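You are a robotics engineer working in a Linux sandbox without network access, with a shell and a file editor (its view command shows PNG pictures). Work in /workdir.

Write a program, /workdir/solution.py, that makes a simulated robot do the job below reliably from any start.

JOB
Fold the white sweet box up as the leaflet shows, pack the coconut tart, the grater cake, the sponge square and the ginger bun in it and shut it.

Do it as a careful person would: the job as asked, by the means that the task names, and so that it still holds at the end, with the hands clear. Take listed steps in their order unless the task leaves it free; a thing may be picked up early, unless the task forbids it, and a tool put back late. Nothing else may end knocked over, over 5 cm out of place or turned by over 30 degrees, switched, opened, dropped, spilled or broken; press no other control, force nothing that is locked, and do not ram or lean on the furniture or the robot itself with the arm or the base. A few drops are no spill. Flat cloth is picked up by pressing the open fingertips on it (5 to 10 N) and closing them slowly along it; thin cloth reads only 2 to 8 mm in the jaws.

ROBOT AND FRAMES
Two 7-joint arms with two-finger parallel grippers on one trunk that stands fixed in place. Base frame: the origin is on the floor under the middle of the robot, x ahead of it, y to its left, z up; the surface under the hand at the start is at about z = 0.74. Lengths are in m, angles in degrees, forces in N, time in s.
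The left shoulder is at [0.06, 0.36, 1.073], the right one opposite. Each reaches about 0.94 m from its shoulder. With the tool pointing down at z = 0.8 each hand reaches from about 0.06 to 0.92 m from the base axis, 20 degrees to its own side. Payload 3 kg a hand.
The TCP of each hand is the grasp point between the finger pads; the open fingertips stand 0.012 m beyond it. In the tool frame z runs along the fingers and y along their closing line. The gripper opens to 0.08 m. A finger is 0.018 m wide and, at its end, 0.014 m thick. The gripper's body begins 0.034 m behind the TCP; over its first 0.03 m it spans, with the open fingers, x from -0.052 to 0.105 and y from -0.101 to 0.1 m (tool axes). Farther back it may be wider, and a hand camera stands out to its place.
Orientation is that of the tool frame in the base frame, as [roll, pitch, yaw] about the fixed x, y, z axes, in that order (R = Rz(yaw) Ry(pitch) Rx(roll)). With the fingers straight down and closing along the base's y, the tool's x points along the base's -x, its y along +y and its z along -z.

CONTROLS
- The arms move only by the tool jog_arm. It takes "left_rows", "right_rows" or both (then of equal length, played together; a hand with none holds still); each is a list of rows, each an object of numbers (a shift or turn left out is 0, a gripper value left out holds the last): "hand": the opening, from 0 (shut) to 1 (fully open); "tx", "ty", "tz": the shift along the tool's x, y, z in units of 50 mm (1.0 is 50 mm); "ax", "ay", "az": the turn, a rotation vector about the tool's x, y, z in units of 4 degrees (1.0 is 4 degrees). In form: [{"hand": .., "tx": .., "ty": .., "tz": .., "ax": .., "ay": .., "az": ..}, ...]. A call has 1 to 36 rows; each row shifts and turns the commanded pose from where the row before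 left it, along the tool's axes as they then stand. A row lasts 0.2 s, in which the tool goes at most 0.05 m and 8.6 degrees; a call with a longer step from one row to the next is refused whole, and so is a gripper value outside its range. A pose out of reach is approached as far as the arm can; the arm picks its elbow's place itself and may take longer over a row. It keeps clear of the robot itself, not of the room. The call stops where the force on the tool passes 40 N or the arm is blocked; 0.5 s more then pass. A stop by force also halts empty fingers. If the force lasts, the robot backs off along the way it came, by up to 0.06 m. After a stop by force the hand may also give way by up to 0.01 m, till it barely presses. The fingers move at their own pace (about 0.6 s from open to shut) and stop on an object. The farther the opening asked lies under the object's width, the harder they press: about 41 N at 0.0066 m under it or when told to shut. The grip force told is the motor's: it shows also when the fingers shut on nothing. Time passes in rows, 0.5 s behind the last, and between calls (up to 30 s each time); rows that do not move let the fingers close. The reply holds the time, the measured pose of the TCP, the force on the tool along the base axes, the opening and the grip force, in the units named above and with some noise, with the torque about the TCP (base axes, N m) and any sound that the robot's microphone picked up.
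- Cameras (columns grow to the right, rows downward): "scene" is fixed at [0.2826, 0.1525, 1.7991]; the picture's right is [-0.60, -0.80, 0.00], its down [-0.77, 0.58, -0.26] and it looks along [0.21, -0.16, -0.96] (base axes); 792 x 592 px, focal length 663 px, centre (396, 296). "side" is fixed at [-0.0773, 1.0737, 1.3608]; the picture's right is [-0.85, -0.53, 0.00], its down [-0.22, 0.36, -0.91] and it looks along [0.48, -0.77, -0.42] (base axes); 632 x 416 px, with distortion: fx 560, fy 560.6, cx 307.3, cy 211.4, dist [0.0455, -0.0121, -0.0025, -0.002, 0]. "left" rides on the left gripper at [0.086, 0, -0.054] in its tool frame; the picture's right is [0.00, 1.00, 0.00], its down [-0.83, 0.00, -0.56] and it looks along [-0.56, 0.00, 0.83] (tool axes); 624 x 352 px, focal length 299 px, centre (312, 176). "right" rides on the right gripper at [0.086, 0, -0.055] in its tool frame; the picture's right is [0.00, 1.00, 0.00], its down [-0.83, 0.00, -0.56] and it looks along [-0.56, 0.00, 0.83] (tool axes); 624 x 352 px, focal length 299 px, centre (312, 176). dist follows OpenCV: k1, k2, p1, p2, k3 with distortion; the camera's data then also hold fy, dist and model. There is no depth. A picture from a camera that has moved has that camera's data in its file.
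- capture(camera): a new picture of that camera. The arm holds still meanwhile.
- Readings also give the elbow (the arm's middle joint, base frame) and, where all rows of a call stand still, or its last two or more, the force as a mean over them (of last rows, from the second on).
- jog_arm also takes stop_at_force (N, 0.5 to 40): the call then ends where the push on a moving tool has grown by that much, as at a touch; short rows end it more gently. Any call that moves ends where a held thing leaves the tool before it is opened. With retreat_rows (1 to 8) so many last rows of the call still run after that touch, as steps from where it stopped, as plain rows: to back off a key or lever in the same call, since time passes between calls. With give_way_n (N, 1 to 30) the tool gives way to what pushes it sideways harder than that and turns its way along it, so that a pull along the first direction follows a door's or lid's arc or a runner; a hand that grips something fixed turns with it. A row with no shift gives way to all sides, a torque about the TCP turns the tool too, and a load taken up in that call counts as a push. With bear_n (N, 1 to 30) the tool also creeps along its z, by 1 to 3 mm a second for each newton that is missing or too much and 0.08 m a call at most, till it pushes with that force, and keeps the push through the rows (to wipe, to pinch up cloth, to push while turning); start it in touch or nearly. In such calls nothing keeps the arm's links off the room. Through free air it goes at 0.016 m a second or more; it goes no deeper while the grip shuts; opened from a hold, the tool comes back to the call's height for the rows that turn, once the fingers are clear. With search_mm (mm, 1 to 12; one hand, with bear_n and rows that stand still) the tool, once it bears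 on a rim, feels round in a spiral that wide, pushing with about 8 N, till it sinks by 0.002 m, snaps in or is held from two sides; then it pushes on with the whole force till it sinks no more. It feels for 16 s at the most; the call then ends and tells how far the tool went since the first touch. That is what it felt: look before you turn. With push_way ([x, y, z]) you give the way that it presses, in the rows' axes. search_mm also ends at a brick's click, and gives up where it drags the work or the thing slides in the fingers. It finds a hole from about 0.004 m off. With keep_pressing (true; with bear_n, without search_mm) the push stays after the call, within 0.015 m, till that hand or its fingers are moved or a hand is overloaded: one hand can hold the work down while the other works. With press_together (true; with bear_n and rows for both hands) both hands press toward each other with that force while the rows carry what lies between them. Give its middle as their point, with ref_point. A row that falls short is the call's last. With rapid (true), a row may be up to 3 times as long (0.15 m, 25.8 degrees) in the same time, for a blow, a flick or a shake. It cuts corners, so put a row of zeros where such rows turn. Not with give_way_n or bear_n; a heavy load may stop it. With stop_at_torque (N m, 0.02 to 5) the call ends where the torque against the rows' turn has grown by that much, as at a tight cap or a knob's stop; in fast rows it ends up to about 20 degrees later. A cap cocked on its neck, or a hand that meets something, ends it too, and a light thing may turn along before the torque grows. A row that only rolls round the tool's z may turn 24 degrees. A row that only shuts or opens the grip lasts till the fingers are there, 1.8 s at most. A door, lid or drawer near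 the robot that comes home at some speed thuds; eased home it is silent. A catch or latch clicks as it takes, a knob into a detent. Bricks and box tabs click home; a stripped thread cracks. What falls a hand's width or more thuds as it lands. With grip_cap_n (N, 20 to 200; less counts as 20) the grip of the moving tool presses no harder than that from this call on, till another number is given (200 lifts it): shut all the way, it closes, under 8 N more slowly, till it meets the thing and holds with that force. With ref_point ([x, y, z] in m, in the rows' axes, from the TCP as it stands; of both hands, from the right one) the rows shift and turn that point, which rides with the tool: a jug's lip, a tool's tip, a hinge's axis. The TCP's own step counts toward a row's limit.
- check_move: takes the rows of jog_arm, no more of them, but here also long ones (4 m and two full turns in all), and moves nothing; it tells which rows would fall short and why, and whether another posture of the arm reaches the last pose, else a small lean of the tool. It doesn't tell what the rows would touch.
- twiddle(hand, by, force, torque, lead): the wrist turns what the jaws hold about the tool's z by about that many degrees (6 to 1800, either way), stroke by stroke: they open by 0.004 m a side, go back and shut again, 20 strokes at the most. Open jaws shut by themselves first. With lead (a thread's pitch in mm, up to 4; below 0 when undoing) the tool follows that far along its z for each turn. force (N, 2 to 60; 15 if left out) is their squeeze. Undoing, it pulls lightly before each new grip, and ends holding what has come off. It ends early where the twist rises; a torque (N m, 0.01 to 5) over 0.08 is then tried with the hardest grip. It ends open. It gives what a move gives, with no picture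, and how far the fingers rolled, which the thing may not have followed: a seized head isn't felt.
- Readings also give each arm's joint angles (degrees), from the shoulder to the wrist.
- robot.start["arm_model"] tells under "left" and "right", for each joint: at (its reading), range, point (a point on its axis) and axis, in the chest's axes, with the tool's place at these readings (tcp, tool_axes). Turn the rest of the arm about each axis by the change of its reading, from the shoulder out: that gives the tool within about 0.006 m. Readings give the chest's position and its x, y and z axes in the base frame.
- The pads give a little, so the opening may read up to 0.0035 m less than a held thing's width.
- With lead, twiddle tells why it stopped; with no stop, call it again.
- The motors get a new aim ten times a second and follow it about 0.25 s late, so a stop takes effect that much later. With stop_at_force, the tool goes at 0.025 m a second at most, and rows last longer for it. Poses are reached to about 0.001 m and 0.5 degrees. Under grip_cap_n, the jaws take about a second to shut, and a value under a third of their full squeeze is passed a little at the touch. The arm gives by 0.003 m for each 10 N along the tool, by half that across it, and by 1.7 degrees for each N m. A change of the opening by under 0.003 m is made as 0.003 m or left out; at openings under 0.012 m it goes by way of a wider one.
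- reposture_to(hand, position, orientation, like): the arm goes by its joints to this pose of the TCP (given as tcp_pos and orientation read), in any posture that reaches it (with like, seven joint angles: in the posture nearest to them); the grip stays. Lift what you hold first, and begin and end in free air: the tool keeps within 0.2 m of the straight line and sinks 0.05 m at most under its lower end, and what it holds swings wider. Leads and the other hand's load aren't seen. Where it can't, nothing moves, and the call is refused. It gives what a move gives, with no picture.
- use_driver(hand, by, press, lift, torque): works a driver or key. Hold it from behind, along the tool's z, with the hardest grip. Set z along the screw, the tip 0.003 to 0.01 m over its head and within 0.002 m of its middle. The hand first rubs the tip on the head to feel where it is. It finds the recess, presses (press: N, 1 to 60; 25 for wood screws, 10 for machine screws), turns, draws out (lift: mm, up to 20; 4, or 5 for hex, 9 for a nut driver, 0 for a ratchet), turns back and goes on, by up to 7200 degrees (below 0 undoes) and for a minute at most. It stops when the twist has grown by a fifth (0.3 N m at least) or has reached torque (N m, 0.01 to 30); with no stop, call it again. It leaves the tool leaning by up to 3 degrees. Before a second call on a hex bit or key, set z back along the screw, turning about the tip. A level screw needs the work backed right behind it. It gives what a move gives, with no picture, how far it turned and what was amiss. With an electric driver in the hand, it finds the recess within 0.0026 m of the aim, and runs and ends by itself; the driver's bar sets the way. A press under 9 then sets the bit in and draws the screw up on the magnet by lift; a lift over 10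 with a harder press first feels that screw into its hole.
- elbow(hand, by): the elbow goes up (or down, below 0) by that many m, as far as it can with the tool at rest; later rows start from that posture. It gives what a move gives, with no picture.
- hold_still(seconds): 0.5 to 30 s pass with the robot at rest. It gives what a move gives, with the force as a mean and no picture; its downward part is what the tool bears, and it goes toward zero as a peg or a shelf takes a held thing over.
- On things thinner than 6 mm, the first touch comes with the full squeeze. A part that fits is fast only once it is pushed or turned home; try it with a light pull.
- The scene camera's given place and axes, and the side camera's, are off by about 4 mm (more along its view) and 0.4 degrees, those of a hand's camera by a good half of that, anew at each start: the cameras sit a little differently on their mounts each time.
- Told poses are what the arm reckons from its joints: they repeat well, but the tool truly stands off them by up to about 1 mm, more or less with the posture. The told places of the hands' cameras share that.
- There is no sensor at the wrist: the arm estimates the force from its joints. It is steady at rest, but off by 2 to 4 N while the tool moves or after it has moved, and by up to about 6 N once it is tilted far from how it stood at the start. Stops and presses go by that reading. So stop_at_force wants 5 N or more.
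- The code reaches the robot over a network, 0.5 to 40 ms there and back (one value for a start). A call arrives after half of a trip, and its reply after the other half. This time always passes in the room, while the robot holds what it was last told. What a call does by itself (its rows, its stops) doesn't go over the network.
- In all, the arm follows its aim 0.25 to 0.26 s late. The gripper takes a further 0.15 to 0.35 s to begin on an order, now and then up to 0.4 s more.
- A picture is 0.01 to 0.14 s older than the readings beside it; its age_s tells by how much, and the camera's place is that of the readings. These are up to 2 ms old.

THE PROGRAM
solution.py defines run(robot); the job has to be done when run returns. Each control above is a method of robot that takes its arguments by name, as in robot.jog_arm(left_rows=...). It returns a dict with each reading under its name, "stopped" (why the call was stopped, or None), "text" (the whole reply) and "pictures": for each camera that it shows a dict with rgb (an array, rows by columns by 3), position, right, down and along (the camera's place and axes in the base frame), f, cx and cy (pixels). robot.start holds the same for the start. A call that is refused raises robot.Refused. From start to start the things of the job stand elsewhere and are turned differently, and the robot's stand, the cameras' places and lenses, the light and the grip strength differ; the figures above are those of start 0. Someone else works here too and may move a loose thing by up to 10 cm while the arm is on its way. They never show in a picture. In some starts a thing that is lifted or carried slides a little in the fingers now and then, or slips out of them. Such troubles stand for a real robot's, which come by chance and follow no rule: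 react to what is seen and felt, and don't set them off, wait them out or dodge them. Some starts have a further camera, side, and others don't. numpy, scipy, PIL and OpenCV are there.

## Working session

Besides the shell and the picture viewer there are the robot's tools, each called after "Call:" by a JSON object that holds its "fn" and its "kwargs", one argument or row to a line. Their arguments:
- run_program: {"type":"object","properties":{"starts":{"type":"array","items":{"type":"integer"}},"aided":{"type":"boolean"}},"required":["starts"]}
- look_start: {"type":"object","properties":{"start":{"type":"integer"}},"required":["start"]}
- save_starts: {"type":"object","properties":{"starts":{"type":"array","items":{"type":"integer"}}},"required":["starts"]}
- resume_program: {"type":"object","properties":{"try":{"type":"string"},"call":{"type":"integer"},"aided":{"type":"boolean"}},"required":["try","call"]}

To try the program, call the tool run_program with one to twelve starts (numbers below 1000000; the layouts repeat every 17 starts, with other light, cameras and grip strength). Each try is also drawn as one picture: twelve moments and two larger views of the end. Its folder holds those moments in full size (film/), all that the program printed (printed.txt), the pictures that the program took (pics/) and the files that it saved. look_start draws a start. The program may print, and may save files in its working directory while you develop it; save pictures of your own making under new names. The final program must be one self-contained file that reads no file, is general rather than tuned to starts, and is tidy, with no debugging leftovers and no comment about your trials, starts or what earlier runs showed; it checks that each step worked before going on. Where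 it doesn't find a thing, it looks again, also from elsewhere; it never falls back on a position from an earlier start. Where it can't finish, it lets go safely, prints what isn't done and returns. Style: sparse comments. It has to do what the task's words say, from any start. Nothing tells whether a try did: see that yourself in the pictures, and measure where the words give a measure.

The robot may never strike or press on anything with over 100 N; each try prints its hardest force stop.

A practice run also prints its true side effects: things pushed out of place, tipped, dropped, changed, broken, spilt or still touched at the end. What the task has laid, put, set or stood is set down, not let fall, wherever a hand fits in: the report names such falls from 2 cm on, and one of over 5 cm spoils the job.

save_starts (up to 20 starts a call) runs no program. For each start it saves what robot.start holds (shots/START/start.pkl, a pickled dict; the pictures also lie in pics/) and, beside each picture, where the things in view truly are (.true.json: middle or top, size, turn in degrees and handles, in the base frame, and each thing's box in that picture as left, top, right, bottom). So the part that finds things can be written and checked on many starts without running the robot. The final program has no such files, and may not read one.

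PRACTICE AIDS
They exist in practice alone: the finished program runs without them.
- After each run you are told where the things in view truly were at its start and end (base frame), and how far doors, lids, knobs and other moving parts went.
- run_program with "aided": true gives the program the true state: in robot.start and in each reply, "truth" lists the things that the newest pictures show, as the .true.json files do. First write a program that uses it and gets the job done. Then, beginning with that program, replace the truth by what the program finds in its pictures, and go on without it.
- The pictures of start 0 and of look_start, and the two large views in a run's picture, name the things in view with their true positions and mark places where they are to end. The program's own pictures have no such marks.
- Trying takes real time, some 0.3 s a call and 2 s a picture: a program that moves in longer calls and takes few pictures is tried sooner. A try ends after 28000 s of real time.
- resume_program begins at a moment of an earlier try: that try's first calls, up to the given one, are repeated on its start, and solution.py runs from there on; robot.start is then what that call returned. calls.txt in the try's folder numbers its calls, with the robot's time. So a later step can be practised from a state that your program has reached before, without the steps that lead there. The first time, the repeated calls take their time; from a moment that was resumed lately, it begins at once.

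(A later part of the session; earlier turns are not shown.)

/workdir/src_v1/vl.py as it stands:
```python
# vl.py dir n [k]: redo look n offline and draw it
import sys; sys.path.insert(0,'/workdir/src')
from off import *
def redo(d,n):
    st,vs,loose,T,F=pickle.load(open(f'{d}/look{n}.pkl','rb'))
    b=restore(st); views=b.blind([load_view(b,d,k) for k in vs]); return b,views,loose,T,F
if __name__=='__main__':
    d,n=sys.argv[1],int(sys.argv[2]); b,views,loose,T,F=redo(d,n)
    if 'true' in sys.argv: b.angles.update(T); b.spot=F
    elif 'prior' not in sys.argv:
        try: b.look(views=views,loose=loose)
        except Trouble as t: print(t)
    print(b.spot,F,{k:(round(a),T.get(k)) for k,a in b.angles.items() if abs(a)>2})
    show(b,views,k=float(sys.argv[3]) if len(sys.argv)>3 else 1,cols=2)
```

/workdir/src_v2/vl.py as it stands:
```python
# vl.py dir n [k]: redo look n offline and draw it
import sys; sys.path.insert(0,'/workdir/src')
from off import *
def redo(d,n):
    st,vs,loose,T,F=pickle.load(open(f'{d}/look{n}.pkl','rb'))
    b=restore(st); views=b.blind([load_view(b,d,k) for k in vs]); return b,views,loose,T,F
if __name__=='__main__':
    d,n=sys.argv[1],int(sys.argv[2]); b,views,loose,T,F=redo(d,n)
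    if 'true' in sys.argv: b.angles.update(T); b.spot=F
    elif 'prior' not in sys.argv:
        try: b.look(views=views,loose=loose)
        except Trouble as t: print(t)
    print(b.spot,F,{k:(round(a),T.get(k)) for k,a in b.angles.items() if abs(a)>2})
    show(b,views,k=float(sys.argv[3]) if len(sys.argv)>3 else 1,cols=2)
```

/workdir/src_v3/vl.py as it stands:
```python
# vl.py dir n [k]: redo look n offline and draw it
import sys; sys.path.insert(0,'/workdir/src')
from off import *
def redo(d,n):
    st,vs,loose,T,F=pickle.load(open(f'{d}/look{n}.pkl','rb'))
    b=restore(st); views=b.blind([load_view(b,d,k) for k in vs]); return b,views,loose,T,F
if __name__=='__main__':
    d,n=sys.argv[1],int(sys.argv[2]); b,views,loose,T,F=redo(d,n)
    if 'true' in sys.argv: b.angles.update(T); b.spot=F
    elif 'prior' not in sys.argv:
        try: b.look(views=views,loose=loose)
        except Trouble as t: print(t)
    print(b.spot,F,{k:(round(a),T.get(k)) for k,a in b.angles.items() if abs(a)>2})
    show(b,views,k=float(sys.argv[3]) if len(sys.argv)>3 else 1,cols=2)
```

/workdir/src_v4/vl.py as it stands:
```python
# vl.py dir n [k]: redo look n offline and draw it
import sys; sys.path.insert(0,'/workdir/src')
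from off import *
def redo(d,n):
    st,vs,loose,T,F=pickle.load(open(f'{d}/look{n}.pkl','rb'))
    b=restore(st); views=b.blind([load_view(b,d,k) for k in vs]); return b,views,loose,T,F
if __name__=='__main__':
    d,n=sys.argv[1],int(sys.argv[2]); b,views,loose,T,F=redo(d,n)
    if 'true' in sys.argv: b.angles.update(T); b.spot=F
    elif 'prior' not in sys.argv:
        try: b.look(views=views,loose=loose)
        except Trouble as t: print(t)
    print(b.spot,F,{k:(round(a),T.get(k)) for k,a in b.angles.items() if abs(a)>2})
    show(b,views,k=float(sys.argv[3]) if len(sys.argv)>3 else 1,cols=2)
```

View /tmp/m.png

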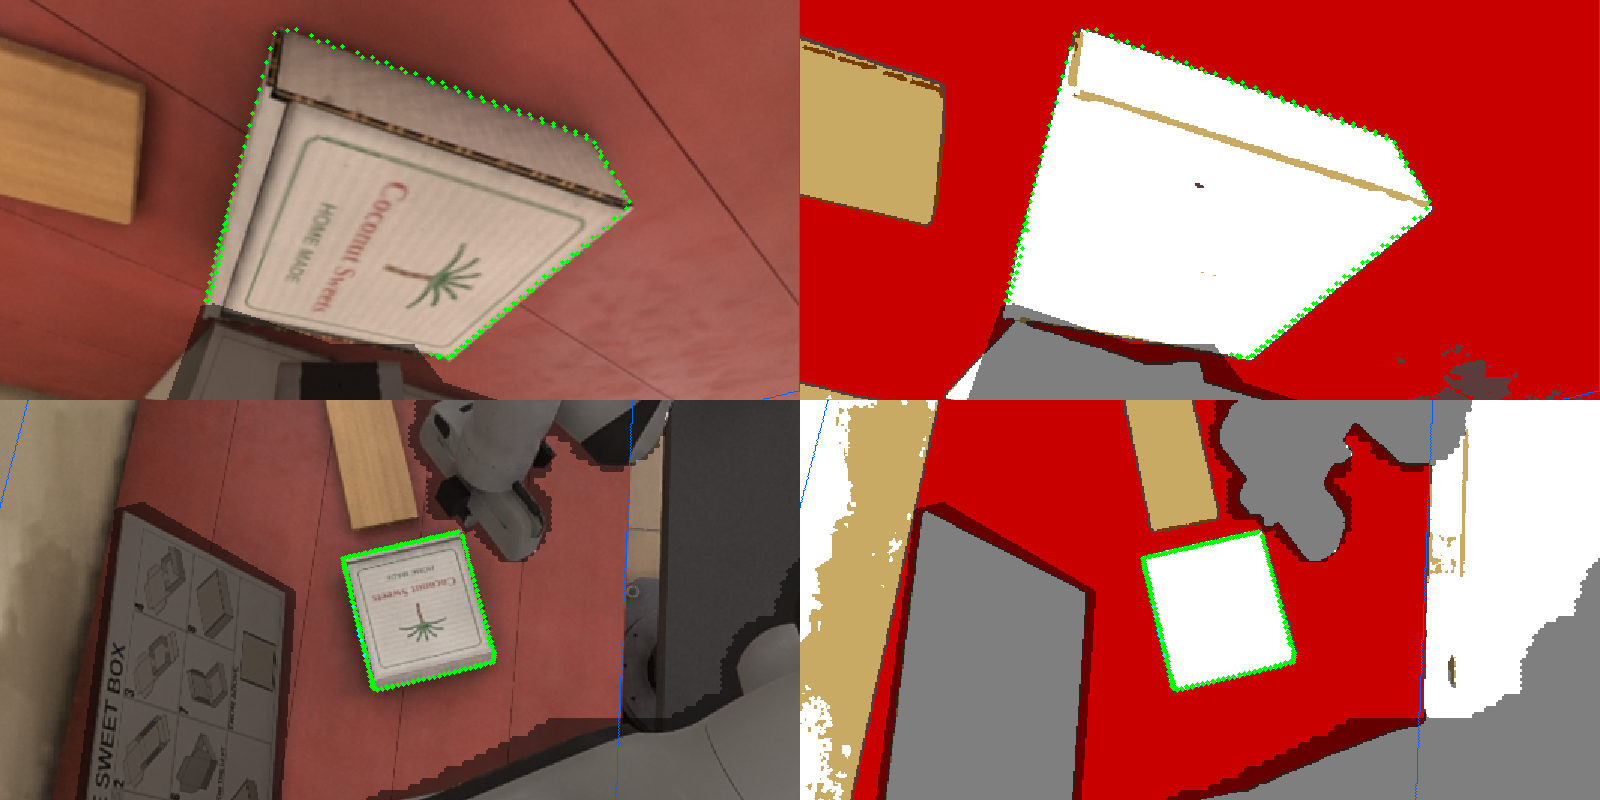

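```bash
cd /workdir; sed -i 's/^print(b.top,b.casts)//' src/vf.py; grep -n "casts" src/vf.py; F='s/(LB|RB|LW|RW|LID|BW|FL)\??=[0-9.-]+ //g'; for s in 102 106; do sed -n '/== raise_front/,/ top /p' runs/157_start$s/log.txt | grep -v "repost\|plan \|make_room" | sed -E "$F;s/ box\[.*//" | cut -c1-150 | head -42; echo; done
```

```text
6:b,views,loose,T,F=redo(d,n); print(b.top, b.casts)
263 == raise_front t=360
266 look rl d1 sh0.83 [558. 202.  -9.] err[-1.1 -1.4 -0.1]  0.3s
269 table r[  -0. -156.   14.] e[-0.1  0.   2.4] w74.5/1 RS?=86 LS?=86 RF=60 LF=60
275 prelude r[  -0. -155.   16.] e[-0.5 -0.2  0. ] w74.1/0 RS?=86 LS?=86 FW=0.5 RF=60 LF=60
290 stroke r[   1. -126.   62.] e[ 0.7 -2.   0.9] w74.8/2 RS?=86 LS?=86 FW=4 WT=38 RF=60 LF=60 IW=15
294 look rl d2 sh0.88 [559. 203.  -9.] err[-0.9 -2.1 -0. ] WT=21(18)~2.3 0.6s
298 shut r[   0. -177.   30.] e[0.4 0.7 6.2] w9.5/40 RS?=86 LS?=86 WT=19 RF=60 LF=60 IW=12
300 flip r[   0. -157.   54.] e[ 0.4 -2.   1.3] w2.0/42 RS?=86 LS?=86 FW=3.3 WT=43 RF=60 LF=60 IW=20
302 led r[   1. -118.   54.] e[ 0.9 -1.3  2.8] w2.0/41 RS?=86 LS?=86 WT=93 RF=60 LF=60 IW=16
303 led r[  -0. -156.   53.] e[-0.2  0.1  0.4] w2.0/41 RS?=86 LS?=86 WT=59 RF=60 LF=60 IW=9
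305 led r[  1. -82. 101.] e[ 1.  -2.7  1.1] w2.0/42 RS?=86 LS?=86 FW=65 WT=43 RF=80 LF=80 IW=3.6
306 led r[  -0. -123.   91.] e[-0.2 -1.2  0.6] w2.0/41 RS?=86 LS?=86 FW=38 WT=45 RF=64 LF=64 IW=6
311 look rl d2 sh0.89 [558. 201.  -9.] err[-1.3 -3.6 -0.3] FW=11(34)~6.8 WT=75(46)~7.1 IW=14(6) 0.8s
311 TROUBLE the front rests at 11 degrees
311 halt l[  1. 132.  17.] e[1.5 1.  6.4] w70.0/1 r[   2. -121.  143.] e[-0.2 -0.9  0.4] w22.1/0 RS?=86 LS?=86 FW=34 WT=46 RF=60 LF=61 IW=6
325 look slr d3 sh0.99 [559. 204.  -9.] err[-0.2 -0.9 -0.1] FW=35(34)~0.7 WT=41(46)~3.3 0.7s
325 == fold_front t=446
328 look ls d0 sh0.98 [558. 204.  -9.] err[-0.6 -0.6 -0.1] LB=93(88) 0.4s
331 hold l[  0. 129.  17.] e[ 0.2 -0.4  6.6] w69.7/0 RS=71 LS=71 FW=34 WT?=46 RF?=60 LF?=61 IW?=6
334 look rl d0 sh0.95 [558. 204.  -9.] err[-0.6 -0.6 -0.1] WT=39(46) LB=93(88) 0.3s
337 roll r[  -0. -172.   86.] e[-0.2  0.3  0.4] w52.0/0 RS?=71 LS?=71 FW=34 WT=48 RF=60 LF=61 IW=6
338 roll r[   0. -141.   90.] e[ 0.1 -0.1  0.1] w52.0/0 RS?=71 LS?=71 FW=44 WT=66 RF=67 LF=68 IW=9
339 roll r[  -0. -117.   85.] e[ 0.  -0.6  0.8] w51.7/0 RS?=71 LS?=71 FW=58 WT=73 RF=78 LF=78 IW=11
340 roll r[  0. -98.  78.] e[0.2 1.5 4. ] w52.0/0 RS?=71 LS?=71 FW=73 WT=74 RF=101 LF=100 IW=14
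341 roll r[ -0. -83.  64.] e[-0.3  0.1  1.6] w45.9/0 RS?=71 LS=81 FW=85 WT=74 RF=116 LF=116 IW=12
342 roll r[ -0. -78.  62.] e[-0.3  1.1  3.4] w38.1/1 RS?=71 LS=83 FW=86 WT=75 RF=115 LF=114 IW=13
343 roll r[ -0. -77.  60.] e[-0.4  1.2  5.1] w32.0/4 RS?=71 LS=86 FW=89 WT=76 RF=116 LF=115 IW=13
344 roll r[  0. -76.  51.] e[0.1 0.9 3.1] w28.9/0 RS?=71 LS=90 FW=90 WT=96 RF=90 LF=90 IW=17
345 roll r[  1. -74.  46.] e[0.6 1.4 5.5] w29.2/1 RS=90 LS?=90 FW=90 WT=98 RF=90 LF=90 IW=28
346 hooked r[ -0. -73.  33.] e[-0.   1.3  3.9] w29.2/1 RS?=90 LS=90 FW=90 WT=98 RF=90 LF=90 IW=47
351 pinched r[  1. -83.  30.] e[1.4 0.6 2.2] w16.3/35 RS?=90 LS=90 FW=90 WT=77 RF=90 LF=90 IW=90
355 pinched r[  0. -84.  23.] e[ 0.3 -0.4  0.1] w8.8/41 RS?=90 LS=88 FW=90 WT=74 RF=90 LF=90 IW=107
359 light r[  0. -84.  24.] e[ 0.1 -0.5 -0. ] w9.5/7 RS?=90 LS=89 FW=90 WT=77 RF=90 LF=90 IW=103
361 jog_arm TEXT ['heard: click, click'] STOP None
363 palm r[  1. -82.  19.] e[1.2 1.  5.7] w9.5/6 RS?=90 LS=89 FW=90 WT=81 RF=90 LF=90 IW=99
365 top r[  1. -82.  18.] e[1.3 1.9 6.3] w14.3/0 RS?=90 LS=89 FW=90 WT=82 RF=90 LF=90 IW=98

284 == raise_front t=402
287 look rl d0 sh0.83 [562. 201.   4.] err[-0.7  0.6 -0.2]  0.3s
290 table r[   0. -156.   14.] e[ 0.3 -0.2  2.5] w74.8/1 LF=60 LS?=86 RF=60 RS?=86
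296 prelude r[   0. -155.   16.] e[0.3 0.  0.1] w74.5/0 LF=60 LS?=86 FW=0.4 RF=60 RS?=86
311 stroke r[   1. -130.   62.] e[ 1.1 -2.9  1.3] w75.7/3 LF=60 LS?=86 FW=7 WT=34 IW=15 RF=60 RS?=86
315 look rl d1 sh0.88 [563. 202.   4.] err[-0.4 -0.5  0.2] WT=15(15)~2.3 0.5s
319 shut r[   0. -179.   24.] e[ 0.2 -2.1  4. ] w14.7/22 LF=60 LS?=86 WT=16 IW=5 RF=60 RS?=86
321 flip r[   0. -152.   57.] e[ 0.2 -1.2  1.2] w2.3/21 LF=60 LS?=86 FW=2.2 WT=58 IW=13 RF=60 RS?=86
323 led r[   1. -117.   55.] e[ 0.4 -0.   3. ] w2.5/21 LF=60 LS?=86 WT=102 IW=8 RF=60 RS?=86
324 led r[   0. -156.   54.] e[ 0.5 -0.8  1.9] w2.3/21 LF=60 LS?=86 WT=66 IW=2.2 RF=60 RS?=86
326 led r[  1. -82. 101.] e[ 0.5 -2.4  0.5] w5.5/21 LF=67 LS?=86 FW=36 WT=89 IW=3.0 RF=67 RS?=86
326 TROUBLE the card is not in the jaws
326 halt l[  1. 130.  17.] e[2.  1.7 6.7] w69.6/0 r[  1. -82. 101.] e[ 0.5 -2.4  0.5] w5.5/21 LF=67 LS?=86 FW=36 WT=89 IW=3.0 RF=67 RS?=86
341 look slr d0 sh0.99 [562. 202.   5.] err[ 0.4 -0.5 -0.2] FW=15(14)~1.2 WT=56(57)~1.7 0.8s
341 == fold_front t=482
344 look ls d0 sh0.97 [562. 202.   5.] err[ 0.3 -0.4 -0.3]  0.4s
347 hold l[  0. 129.  17.] e[ 0.2 -0.4  6.9] w69.6/0 LF?=60 LS=75 FW?=14 WT?=57 IW?=0.8 RF=60 RS=75
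347 == raise_front t=491
350 look rl d0 sh0.81 [562. 202.   5.] err[ 0.4 -0.2 -0.3]  0.3s
354 shut r[  -1. -162.   46.] e[-0.7  3.1  0.1] w2.8/21 LF=60 LS?=75 FW=8 WT=45 IW=3.2 RF=60 RS?=75
356 flip r[  -1. -162.   48.] e[-0.5  2.7  0.6] w2.8/21 LF=60 LS?=75 FW=8 WT=45 IW=2.7 RF=60 RS?=75
358 led r[   1. -120.   53.] e[ 1.1 -3.6  1.5] w2.8/21 LF=60 LS?=75 FW=8 WT=97 IW=3.6 RF=60 RS?=75
359 led r[  -1. -153.   53.] e[-0.5  2.6  0.8] w2.8/21 LF=60 LS?=75 FW=9 WT=57 IW=1.4 RF=60 RS?=75
361 led r[  1. -83. 102.] e[ 1.  -2.9  1.6] w2.8/21 LF=81 LS?=75 FW=69 WT=43 IW=-3.7 RF=81 RS?=75
362 led r[  -0. -122.   90.] e[-0.2  0.3  0.6] w2.7/20 LF=66 LS?=75 FW=40 WT=48 IW=-0.9 RF=66 RS?=75
367 look rl d1 sh0.85 [563. 203.   4.] err[-0.3  0.5 -0. ] FW=37(36)~4.9 WT=37(49)~6.9 IW=10(-1) 0.8s
370 look rl d0 sh0.95 [562. 202.   4.] err[-0.5  0.2 -0. ] WT=36(49) IW=12(-1) 0.3s
373 roll r[  -0. -171.   86.] e[-0.1  0.5  0.2] w51.7/0 LF=62 LS?=75 FW=36 WT=51 RF=62 RS?=75
374 roll r[   0. -141.   91.] e[ 0.  -0.1  0.1] w51.6/0 LF=69 LS?=75 FW=46 WT=70 IW=2.2 RF=69 RS?=75
375 roll r[   0. -118.   85.] e[ 0.1 -0.8  0.8] w51.4/0 LF=79 LS?=75 FW=59 WT=78 IW=3.8 RF=80 RS?=75
376 roll r[  0. -98.  77.] e[0.3 1.  2.8] w51.5/0 LF=100 LS?=75 FW=74 WT=81 IW=6 RF=100 RS?=75
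377 roll r[  0. -83.  64.] e[ 0.1 -0.5  1.6] w45.2/0 LF=111 LS?=75 FW=85 WT=81 IW=5 RF=111 RS=83
378 roll r[  0. -78.  61.] e[0.1 0.9 2.4] w38.4/1 LF=111 LS?=75 FW=86 WT=82 IW=6 RF=111 RS=85
379 roll r[  0. -78.  57.] e[0.2 0.1 1.6] w32.1/1 LF=89 LS?=75 FW=87 WT=91 IW=6 RF=89 RS=89
380 roll r[  0. -77.  52.] e[ 0.2 -0.2  3.8] w29.4/1 LF=90 LS?=75 FW=89 WT=98 IW=14 RF=90 RS=90
381 roll r[  1. -75.  45.] e[1.  0.4 5. ] w29.8/1 LF=90 LS?=75 FW=89 WT=98 IW=31 RF=90 RS=90
382 hooked r[  1. -73.  32.] e[0.7 0.6 2.8] w30.1/2 LF=90 LS?=75 FW=89 WT=98 IW=48 RF=90 RS=90
387 pinched r[  0. -83.  28.] e[0.2 0.4 0.5] w21.1/20 LF=90 LS?=90 FW=89 WT=92 IW=69 RF=90 RS=90
391 pinched r[  1. -84.  24.] e[ 0.8 -0.2  0.7] w20.3/17 LF=90 LS?=90 FW=90 WT=83 IW=81 RF=90 RS=90
395 pinched r[  1. -83.  23.] e[0.6 0.6 0.9] w16.4/17 LF=90 LS?=90 FW=90 WT=74 IW=96 RF=90 RS=90
399 pinched r[  0. -83.  22.] e[0.4 0.3 0.1] w9.1/19 LF=90 LS?=90 FW=90 WT=71 IW=109 RF=90 RS=90
403 light r[  1. -83.  24.] e[ 0.7  0.3 -0. ] w10.1/9 LF=90 LS?=90 FW=90 WT=70 IW=109 RF=90 RS=90
```

```bash
cd /workdir; for s in 63 56 103 105 108 109; do echo "# $s"; sed -n '/== raise_front/,/ top /p' runs/157_start$s/log.txt | grep -E "flip|led|look|eased|hooked|pinched|palm" | sed -E 's/(LB|RB|LW|RW|LID|BW|FL|LS|RS|LF|RF)\??=[0-9.()-]+ //g;s/ box\[.*//;s/r\[[^]]*\] //;s/sh0.*err\[[^]]*\]//;s/^[0-9]+ //;s/ +/ /g' | tr '\n' '|' | cut -c1-900; echo; done; grep -B7 "rests at 4" runs/157_start106/log.txt runs/157_start108/log.txt -h | sed -E 's/(LB|RB|LW|RW|LID|BW|FL|LF|RF)\??=[0-9.()-]+ //g' | cut -c1-150
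```

```text
# 63
look rl d1 sh0.85 [516. 178. 18.] er 0.3s|look rl d0 sh0.87 [516. 179. 18.] erWT=18(17)~2.3 0.6s|flip e[-0.1 -1.7 1.5] w2.0/44 FW=5 WT=39 IW=27|led e[ 0. -2.5 1.7] w2.2/44 WT=88 IW=21|led e[-0.3 0.4 0.5] w2.0/44 FW=0.4 WT=57 IW=12|led e[-0. -1.5 0.3] w2.2/44 FW=70 WT=37 IW=5|led e[-0.1 0.3 0.5] w2.0/44 FW=42 WT=40 IW=8|look rl d1 sh0.93 [516. 179. 17.] erFW=35(36)~2.3 WT=41(40)~4.8 0.7s|look rl d1 sh0.95 [516. 180. 18.] er 0.3s|hooked e[0.2 0.4 2.6] w29.7/1 FW=90 WT=98 IW=49|pinched e[ 0.3 -0.2 1.3] w9.0/44 FW=90 WT=71 IW=109|palm e[1. 0.6 6.3] w9.5/7 FW=90 WT=81 IW=99|

# 56
look rl d0 sh0.83 [559. 200. 4.] er 0.3s|look rl d1 sh0.87 [560. 201. 4.] erWT=19(18)~2.3 0.6s|flip e[ 0.8 -1.9 0.8] w2.2/38 FW=3.5 WT=43 IW=24|led e[ 0.9 -2.6 2. ] w2.2/38 WT=90 IW=19|led e[ 0.6 -0.2 0.2] w2.2/38 FW=0.7 WT=58 IW=10|led e[ 0.4 -2. -0.1] w2.2/38 FW=68 WT=40 IW=4|led e[ 0.5 -0.2 0.1] w2.2/38 FW=42 WT=42 IW=7|look rl d0 sh0.84 [560. 201. 4.] erFW=36(35)~2.6 WT=39(42)~5.0 0.8s|look rl d0 sh0.95 [559. 201. 3.] erWT=37(42) IW=11(7) 0.3s|hooked e[-0.1 0.8 0.7] w29.2/2 FW=89 WT=97 IW=52|pinched e[ 0.8 -0.7 0.9] w9.0/38 FW=90 WT=71 IW=110|palm e[ 1.3 -0.1 7.8] w9.4/15 FW=90 WT=80 IW=100|

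# 103
look rl d1 sh0.88 [463. 270. 4.] er 0.3s|look rl d1 sh0.89 [464. 272. 4.] erWT=20(19)~2.3 0.6s|flip e[-0.1 -0.7 0.4] w2.2/27 FW=1.9 WT=52 IW=14|led e[-0. -0.3 3.2] w2.3/28 WT=100 IW=9|led e[0. 0.4 0.4] w2.2/27 WT=64 IW=3.0|led e[ 0.3 -1.4 0. ] w2.6/27 FW=64 WT=52 IW=-1.7|led e[-0.2 0.3 0.9] w2.2/26 FW=39 WT=51|look rl d1 sh0.93 [463. 272. 4.] erFW=33(33)~2.4 WT=43(52)~4.8 IW=10(-0) 0.7s|look rl d0 sh0.96 [464. 272. 4.] erWT=41(52) IW=12(-0) 0.3s|hooked e[-0.3 1.1 1.5] w29.5/1 FW=88 WT=97 IW=52|pinched e[0.5 0. 1.2] w16.7/23 FW=90 WT=77 IW=90|pinched e[ 0.4 -0. -0. ] w9.1/27 FW=90 WT=72 IW=108|palm e[1. 0.9 6.3] w9.5/3 FW=90 WT=82 IW=99|

# 105
look rl d1 sh0.87 [497. 207. -8.] er 0.3s|look rl d1 sh0.90 [497. 208. -8.] erWT=23(22)~2.3 0.5s|flip e[ 0.6 -0.7 1.2] w2.3/23 FW=3.8 WT=50 IW=13|led e[ 0.5 -0.1 2. ] w2.3/23 WT=101 IW=8|led e[0.1 0.3 0.9] w2.3/23 FW=0.8 WT=65 IW=2.2|led e[ 0.7 -1.9 1.6] w4.2/23 FW=48 WT=71 IW=1.3|led e[ 0.8 -0.2 1.4] w2.3/24 FW=36 WT=56 IW=-0.6|look rl d1 sh0.93 [497. 209. -8.] erFW=25(23)~2.3 WT=45(56)~4.6 IW=10(0) 0.6s|look rl d0 sh0.95 [497. 209. -8.] erWT=45(56) IW=10(0) 0.3s|hooked e[-0.4 0.9 3.1] w30.4/1 FW=88 WT=98 IW=49|pinched e[ 0.1 -0. 1.3] w19.4/22 FW=90 WT=86 IW=77|pinched e[0.2 0.2 1.3] w18.2/18 FW=90 WT=78 IW=88|pinched e[ 0. -0.5 0.5] w9.1/23 FW=90 WT=71 IW=110|palm e[0.5 0.3 5.3] w9.5/3 FW=90 WT=82 IW=98|

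# 108
look rl d0 sh0.86 [562. 270. -20.] er 0.3s|look rl d1 sh0.89 [562. 271. -20.] erWT=33(26)~4.2 0.6s|flip e[ 0.4 -0.7 0.7] w2.2/34 FW=2.5 WT=51 IW=14|led e[ 0.4 -0.5 2.3] w2.2/34 WT=98 IW=11|led e[0.3 0.4 0.3] w2.2/34 WT=64 IW=5|led e[-0.1 -1.8 0.6] w2.2/34 FW=66 WT=46|led e[0.2 0.5 1.3] w2.2/34 FW=42 WT=47 IW=2.0|look rl d1 sh0.91 [562. 271. -20.] erFW=32(35)~3.4 WT=45(48)~5.7 IW=11(3) 0.7s|look rl d1 sh0.96 [562. 272. -20.] erWT=39(48) IW=11(3) 0.3s|hooked e[0.2 0.8 1.9] w29.1/1 FW=90 WT=98 IW=50|pinched e[0.8 0.8 0.7] w17.9/27 FW=90 WT=80 IW=86|pinched e[0.3 0.6 0. ] w9.0/34 FW=90 WT=78 IW=103|palm e[0.8 0.9 5.4] w9.6/4 FW=90 WT=82 IW=98|

# 109
look rl d0 sh0.88 [561. 200. 3.] er 0.3s|look rl d1 sh0.90 [561. 201. 4.] erWT=16(16)~2.3 0.6s|flip e[-0.1 -1.6 0.8] w2.2/28 FW=2.9 WT=46 IW=23|led e[ 0.3 -0.9 3.3] w2.2/30 WT=91 IW=18|led e[-0.1 0.1 1. ] w2.2/29 WT=57 IW=11|led e[ 0.8 -2.7 0.5] w2.5/29 FW=64 WT=45 IW=5|led e[-0.2 -0.1 0.2] w2.2/29 FW=39 WT=45 IW=7|look rl d1 sh0.93 [561. 201. 3.] erFW=33(33)~2.3 WT=43(45)~4.7 0.8s|look rl d0 sh0.96 [561. 202. 3.] erWT=40(45) IW=12(7) 0.3s|hooked e[-0.7 1.2 0.9] w29.9/1 FW=88 WT=97 IW=52|pinched e[ 0.5 -0.1 0.2] w17.3/22 FW=90 WT=77 IW=90|pinched e[-0.2 -0.1 -0.5] w9.0/29 FW=90 WT=71 IW=109|palm e[1.1 0.4 7.7] w10.4/6 FW=90 WT=70 IW=109|palm e[1.1 0.3 7.3] w9.4/13 FW=90 WT=75 IW=106|palm e[1.5 0.6 6.5] w9.4/8 FW=90 WT=83 IW=98|

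106 make_room near flip 0.3s
106 plan l (180, 110) room 49
111 look ls d0 sh0.98 [645. 250.  15.] err[ 0.7 -0.5 -0.1]  0.4s
115 shut l[-120.   -0.   23.] e[-0.6 -0.   2.1] w14.6/21 LS=21 FW=0.8 RS=68 box[0.5 0.4 1. ] 0 t0
117 flip l[-98.   0.  50.] e[0.4 0.  0.2] w7.0/21 LS=40 FW=0.7 RS=68 box[16.   0.4  7. ] 0 t4
119 bent l[-64.  -0.  52.] e[0.5 0.2 1.2] w6.2/21 LS=86 FW=0.6 RS=67 box[17.9 -0.1  1. ] 0 t0
125 look ls d5 sh0.98 [649. 252.  15.] err[ 0.8 -0.3  0.1] LS=48(48)~1.1 0.7s
125 TROUBLE the near side rests at 48 degrees
--
58 look lr d2 sh0.92 [604. 341.   7.] err[ 7.5 -0.9 -1. ] RS=46(26)~2.6 0.6s
60 plan l (180, 110) room 45
65 look ls d9 sh0.97 [595. 338.   8.] err[ 1.1 -0.4 -0. ] RS=33(26) 0.4s
69 shut l[118.  -0.  32.] e[ 0.1 -0.2  2.3] w6.1/33 RS=29 box[-5.9  2.2  1. ] -1 t0
71 flip l[100.  -0.  49.] e[-0.2 -0.1  0.5] w3.2/34 LS=1.1 RS=49 box[-13.9   2.3   3. ] -1 t1
73 bent l[65. -0. 57.] e[ 0.2 -0.4  6.6] w3.5/34 LS=1.0 RS=87 box[-15.2   0.4   1. ] 0 t0
79 look ls d8 sh0.97 [587. 337.   7.] err[ 0.4 -0.7  0.2] RS=49(48)~1.9 0.7s
79 TROUBLE the far side rests at 49 degrees
```

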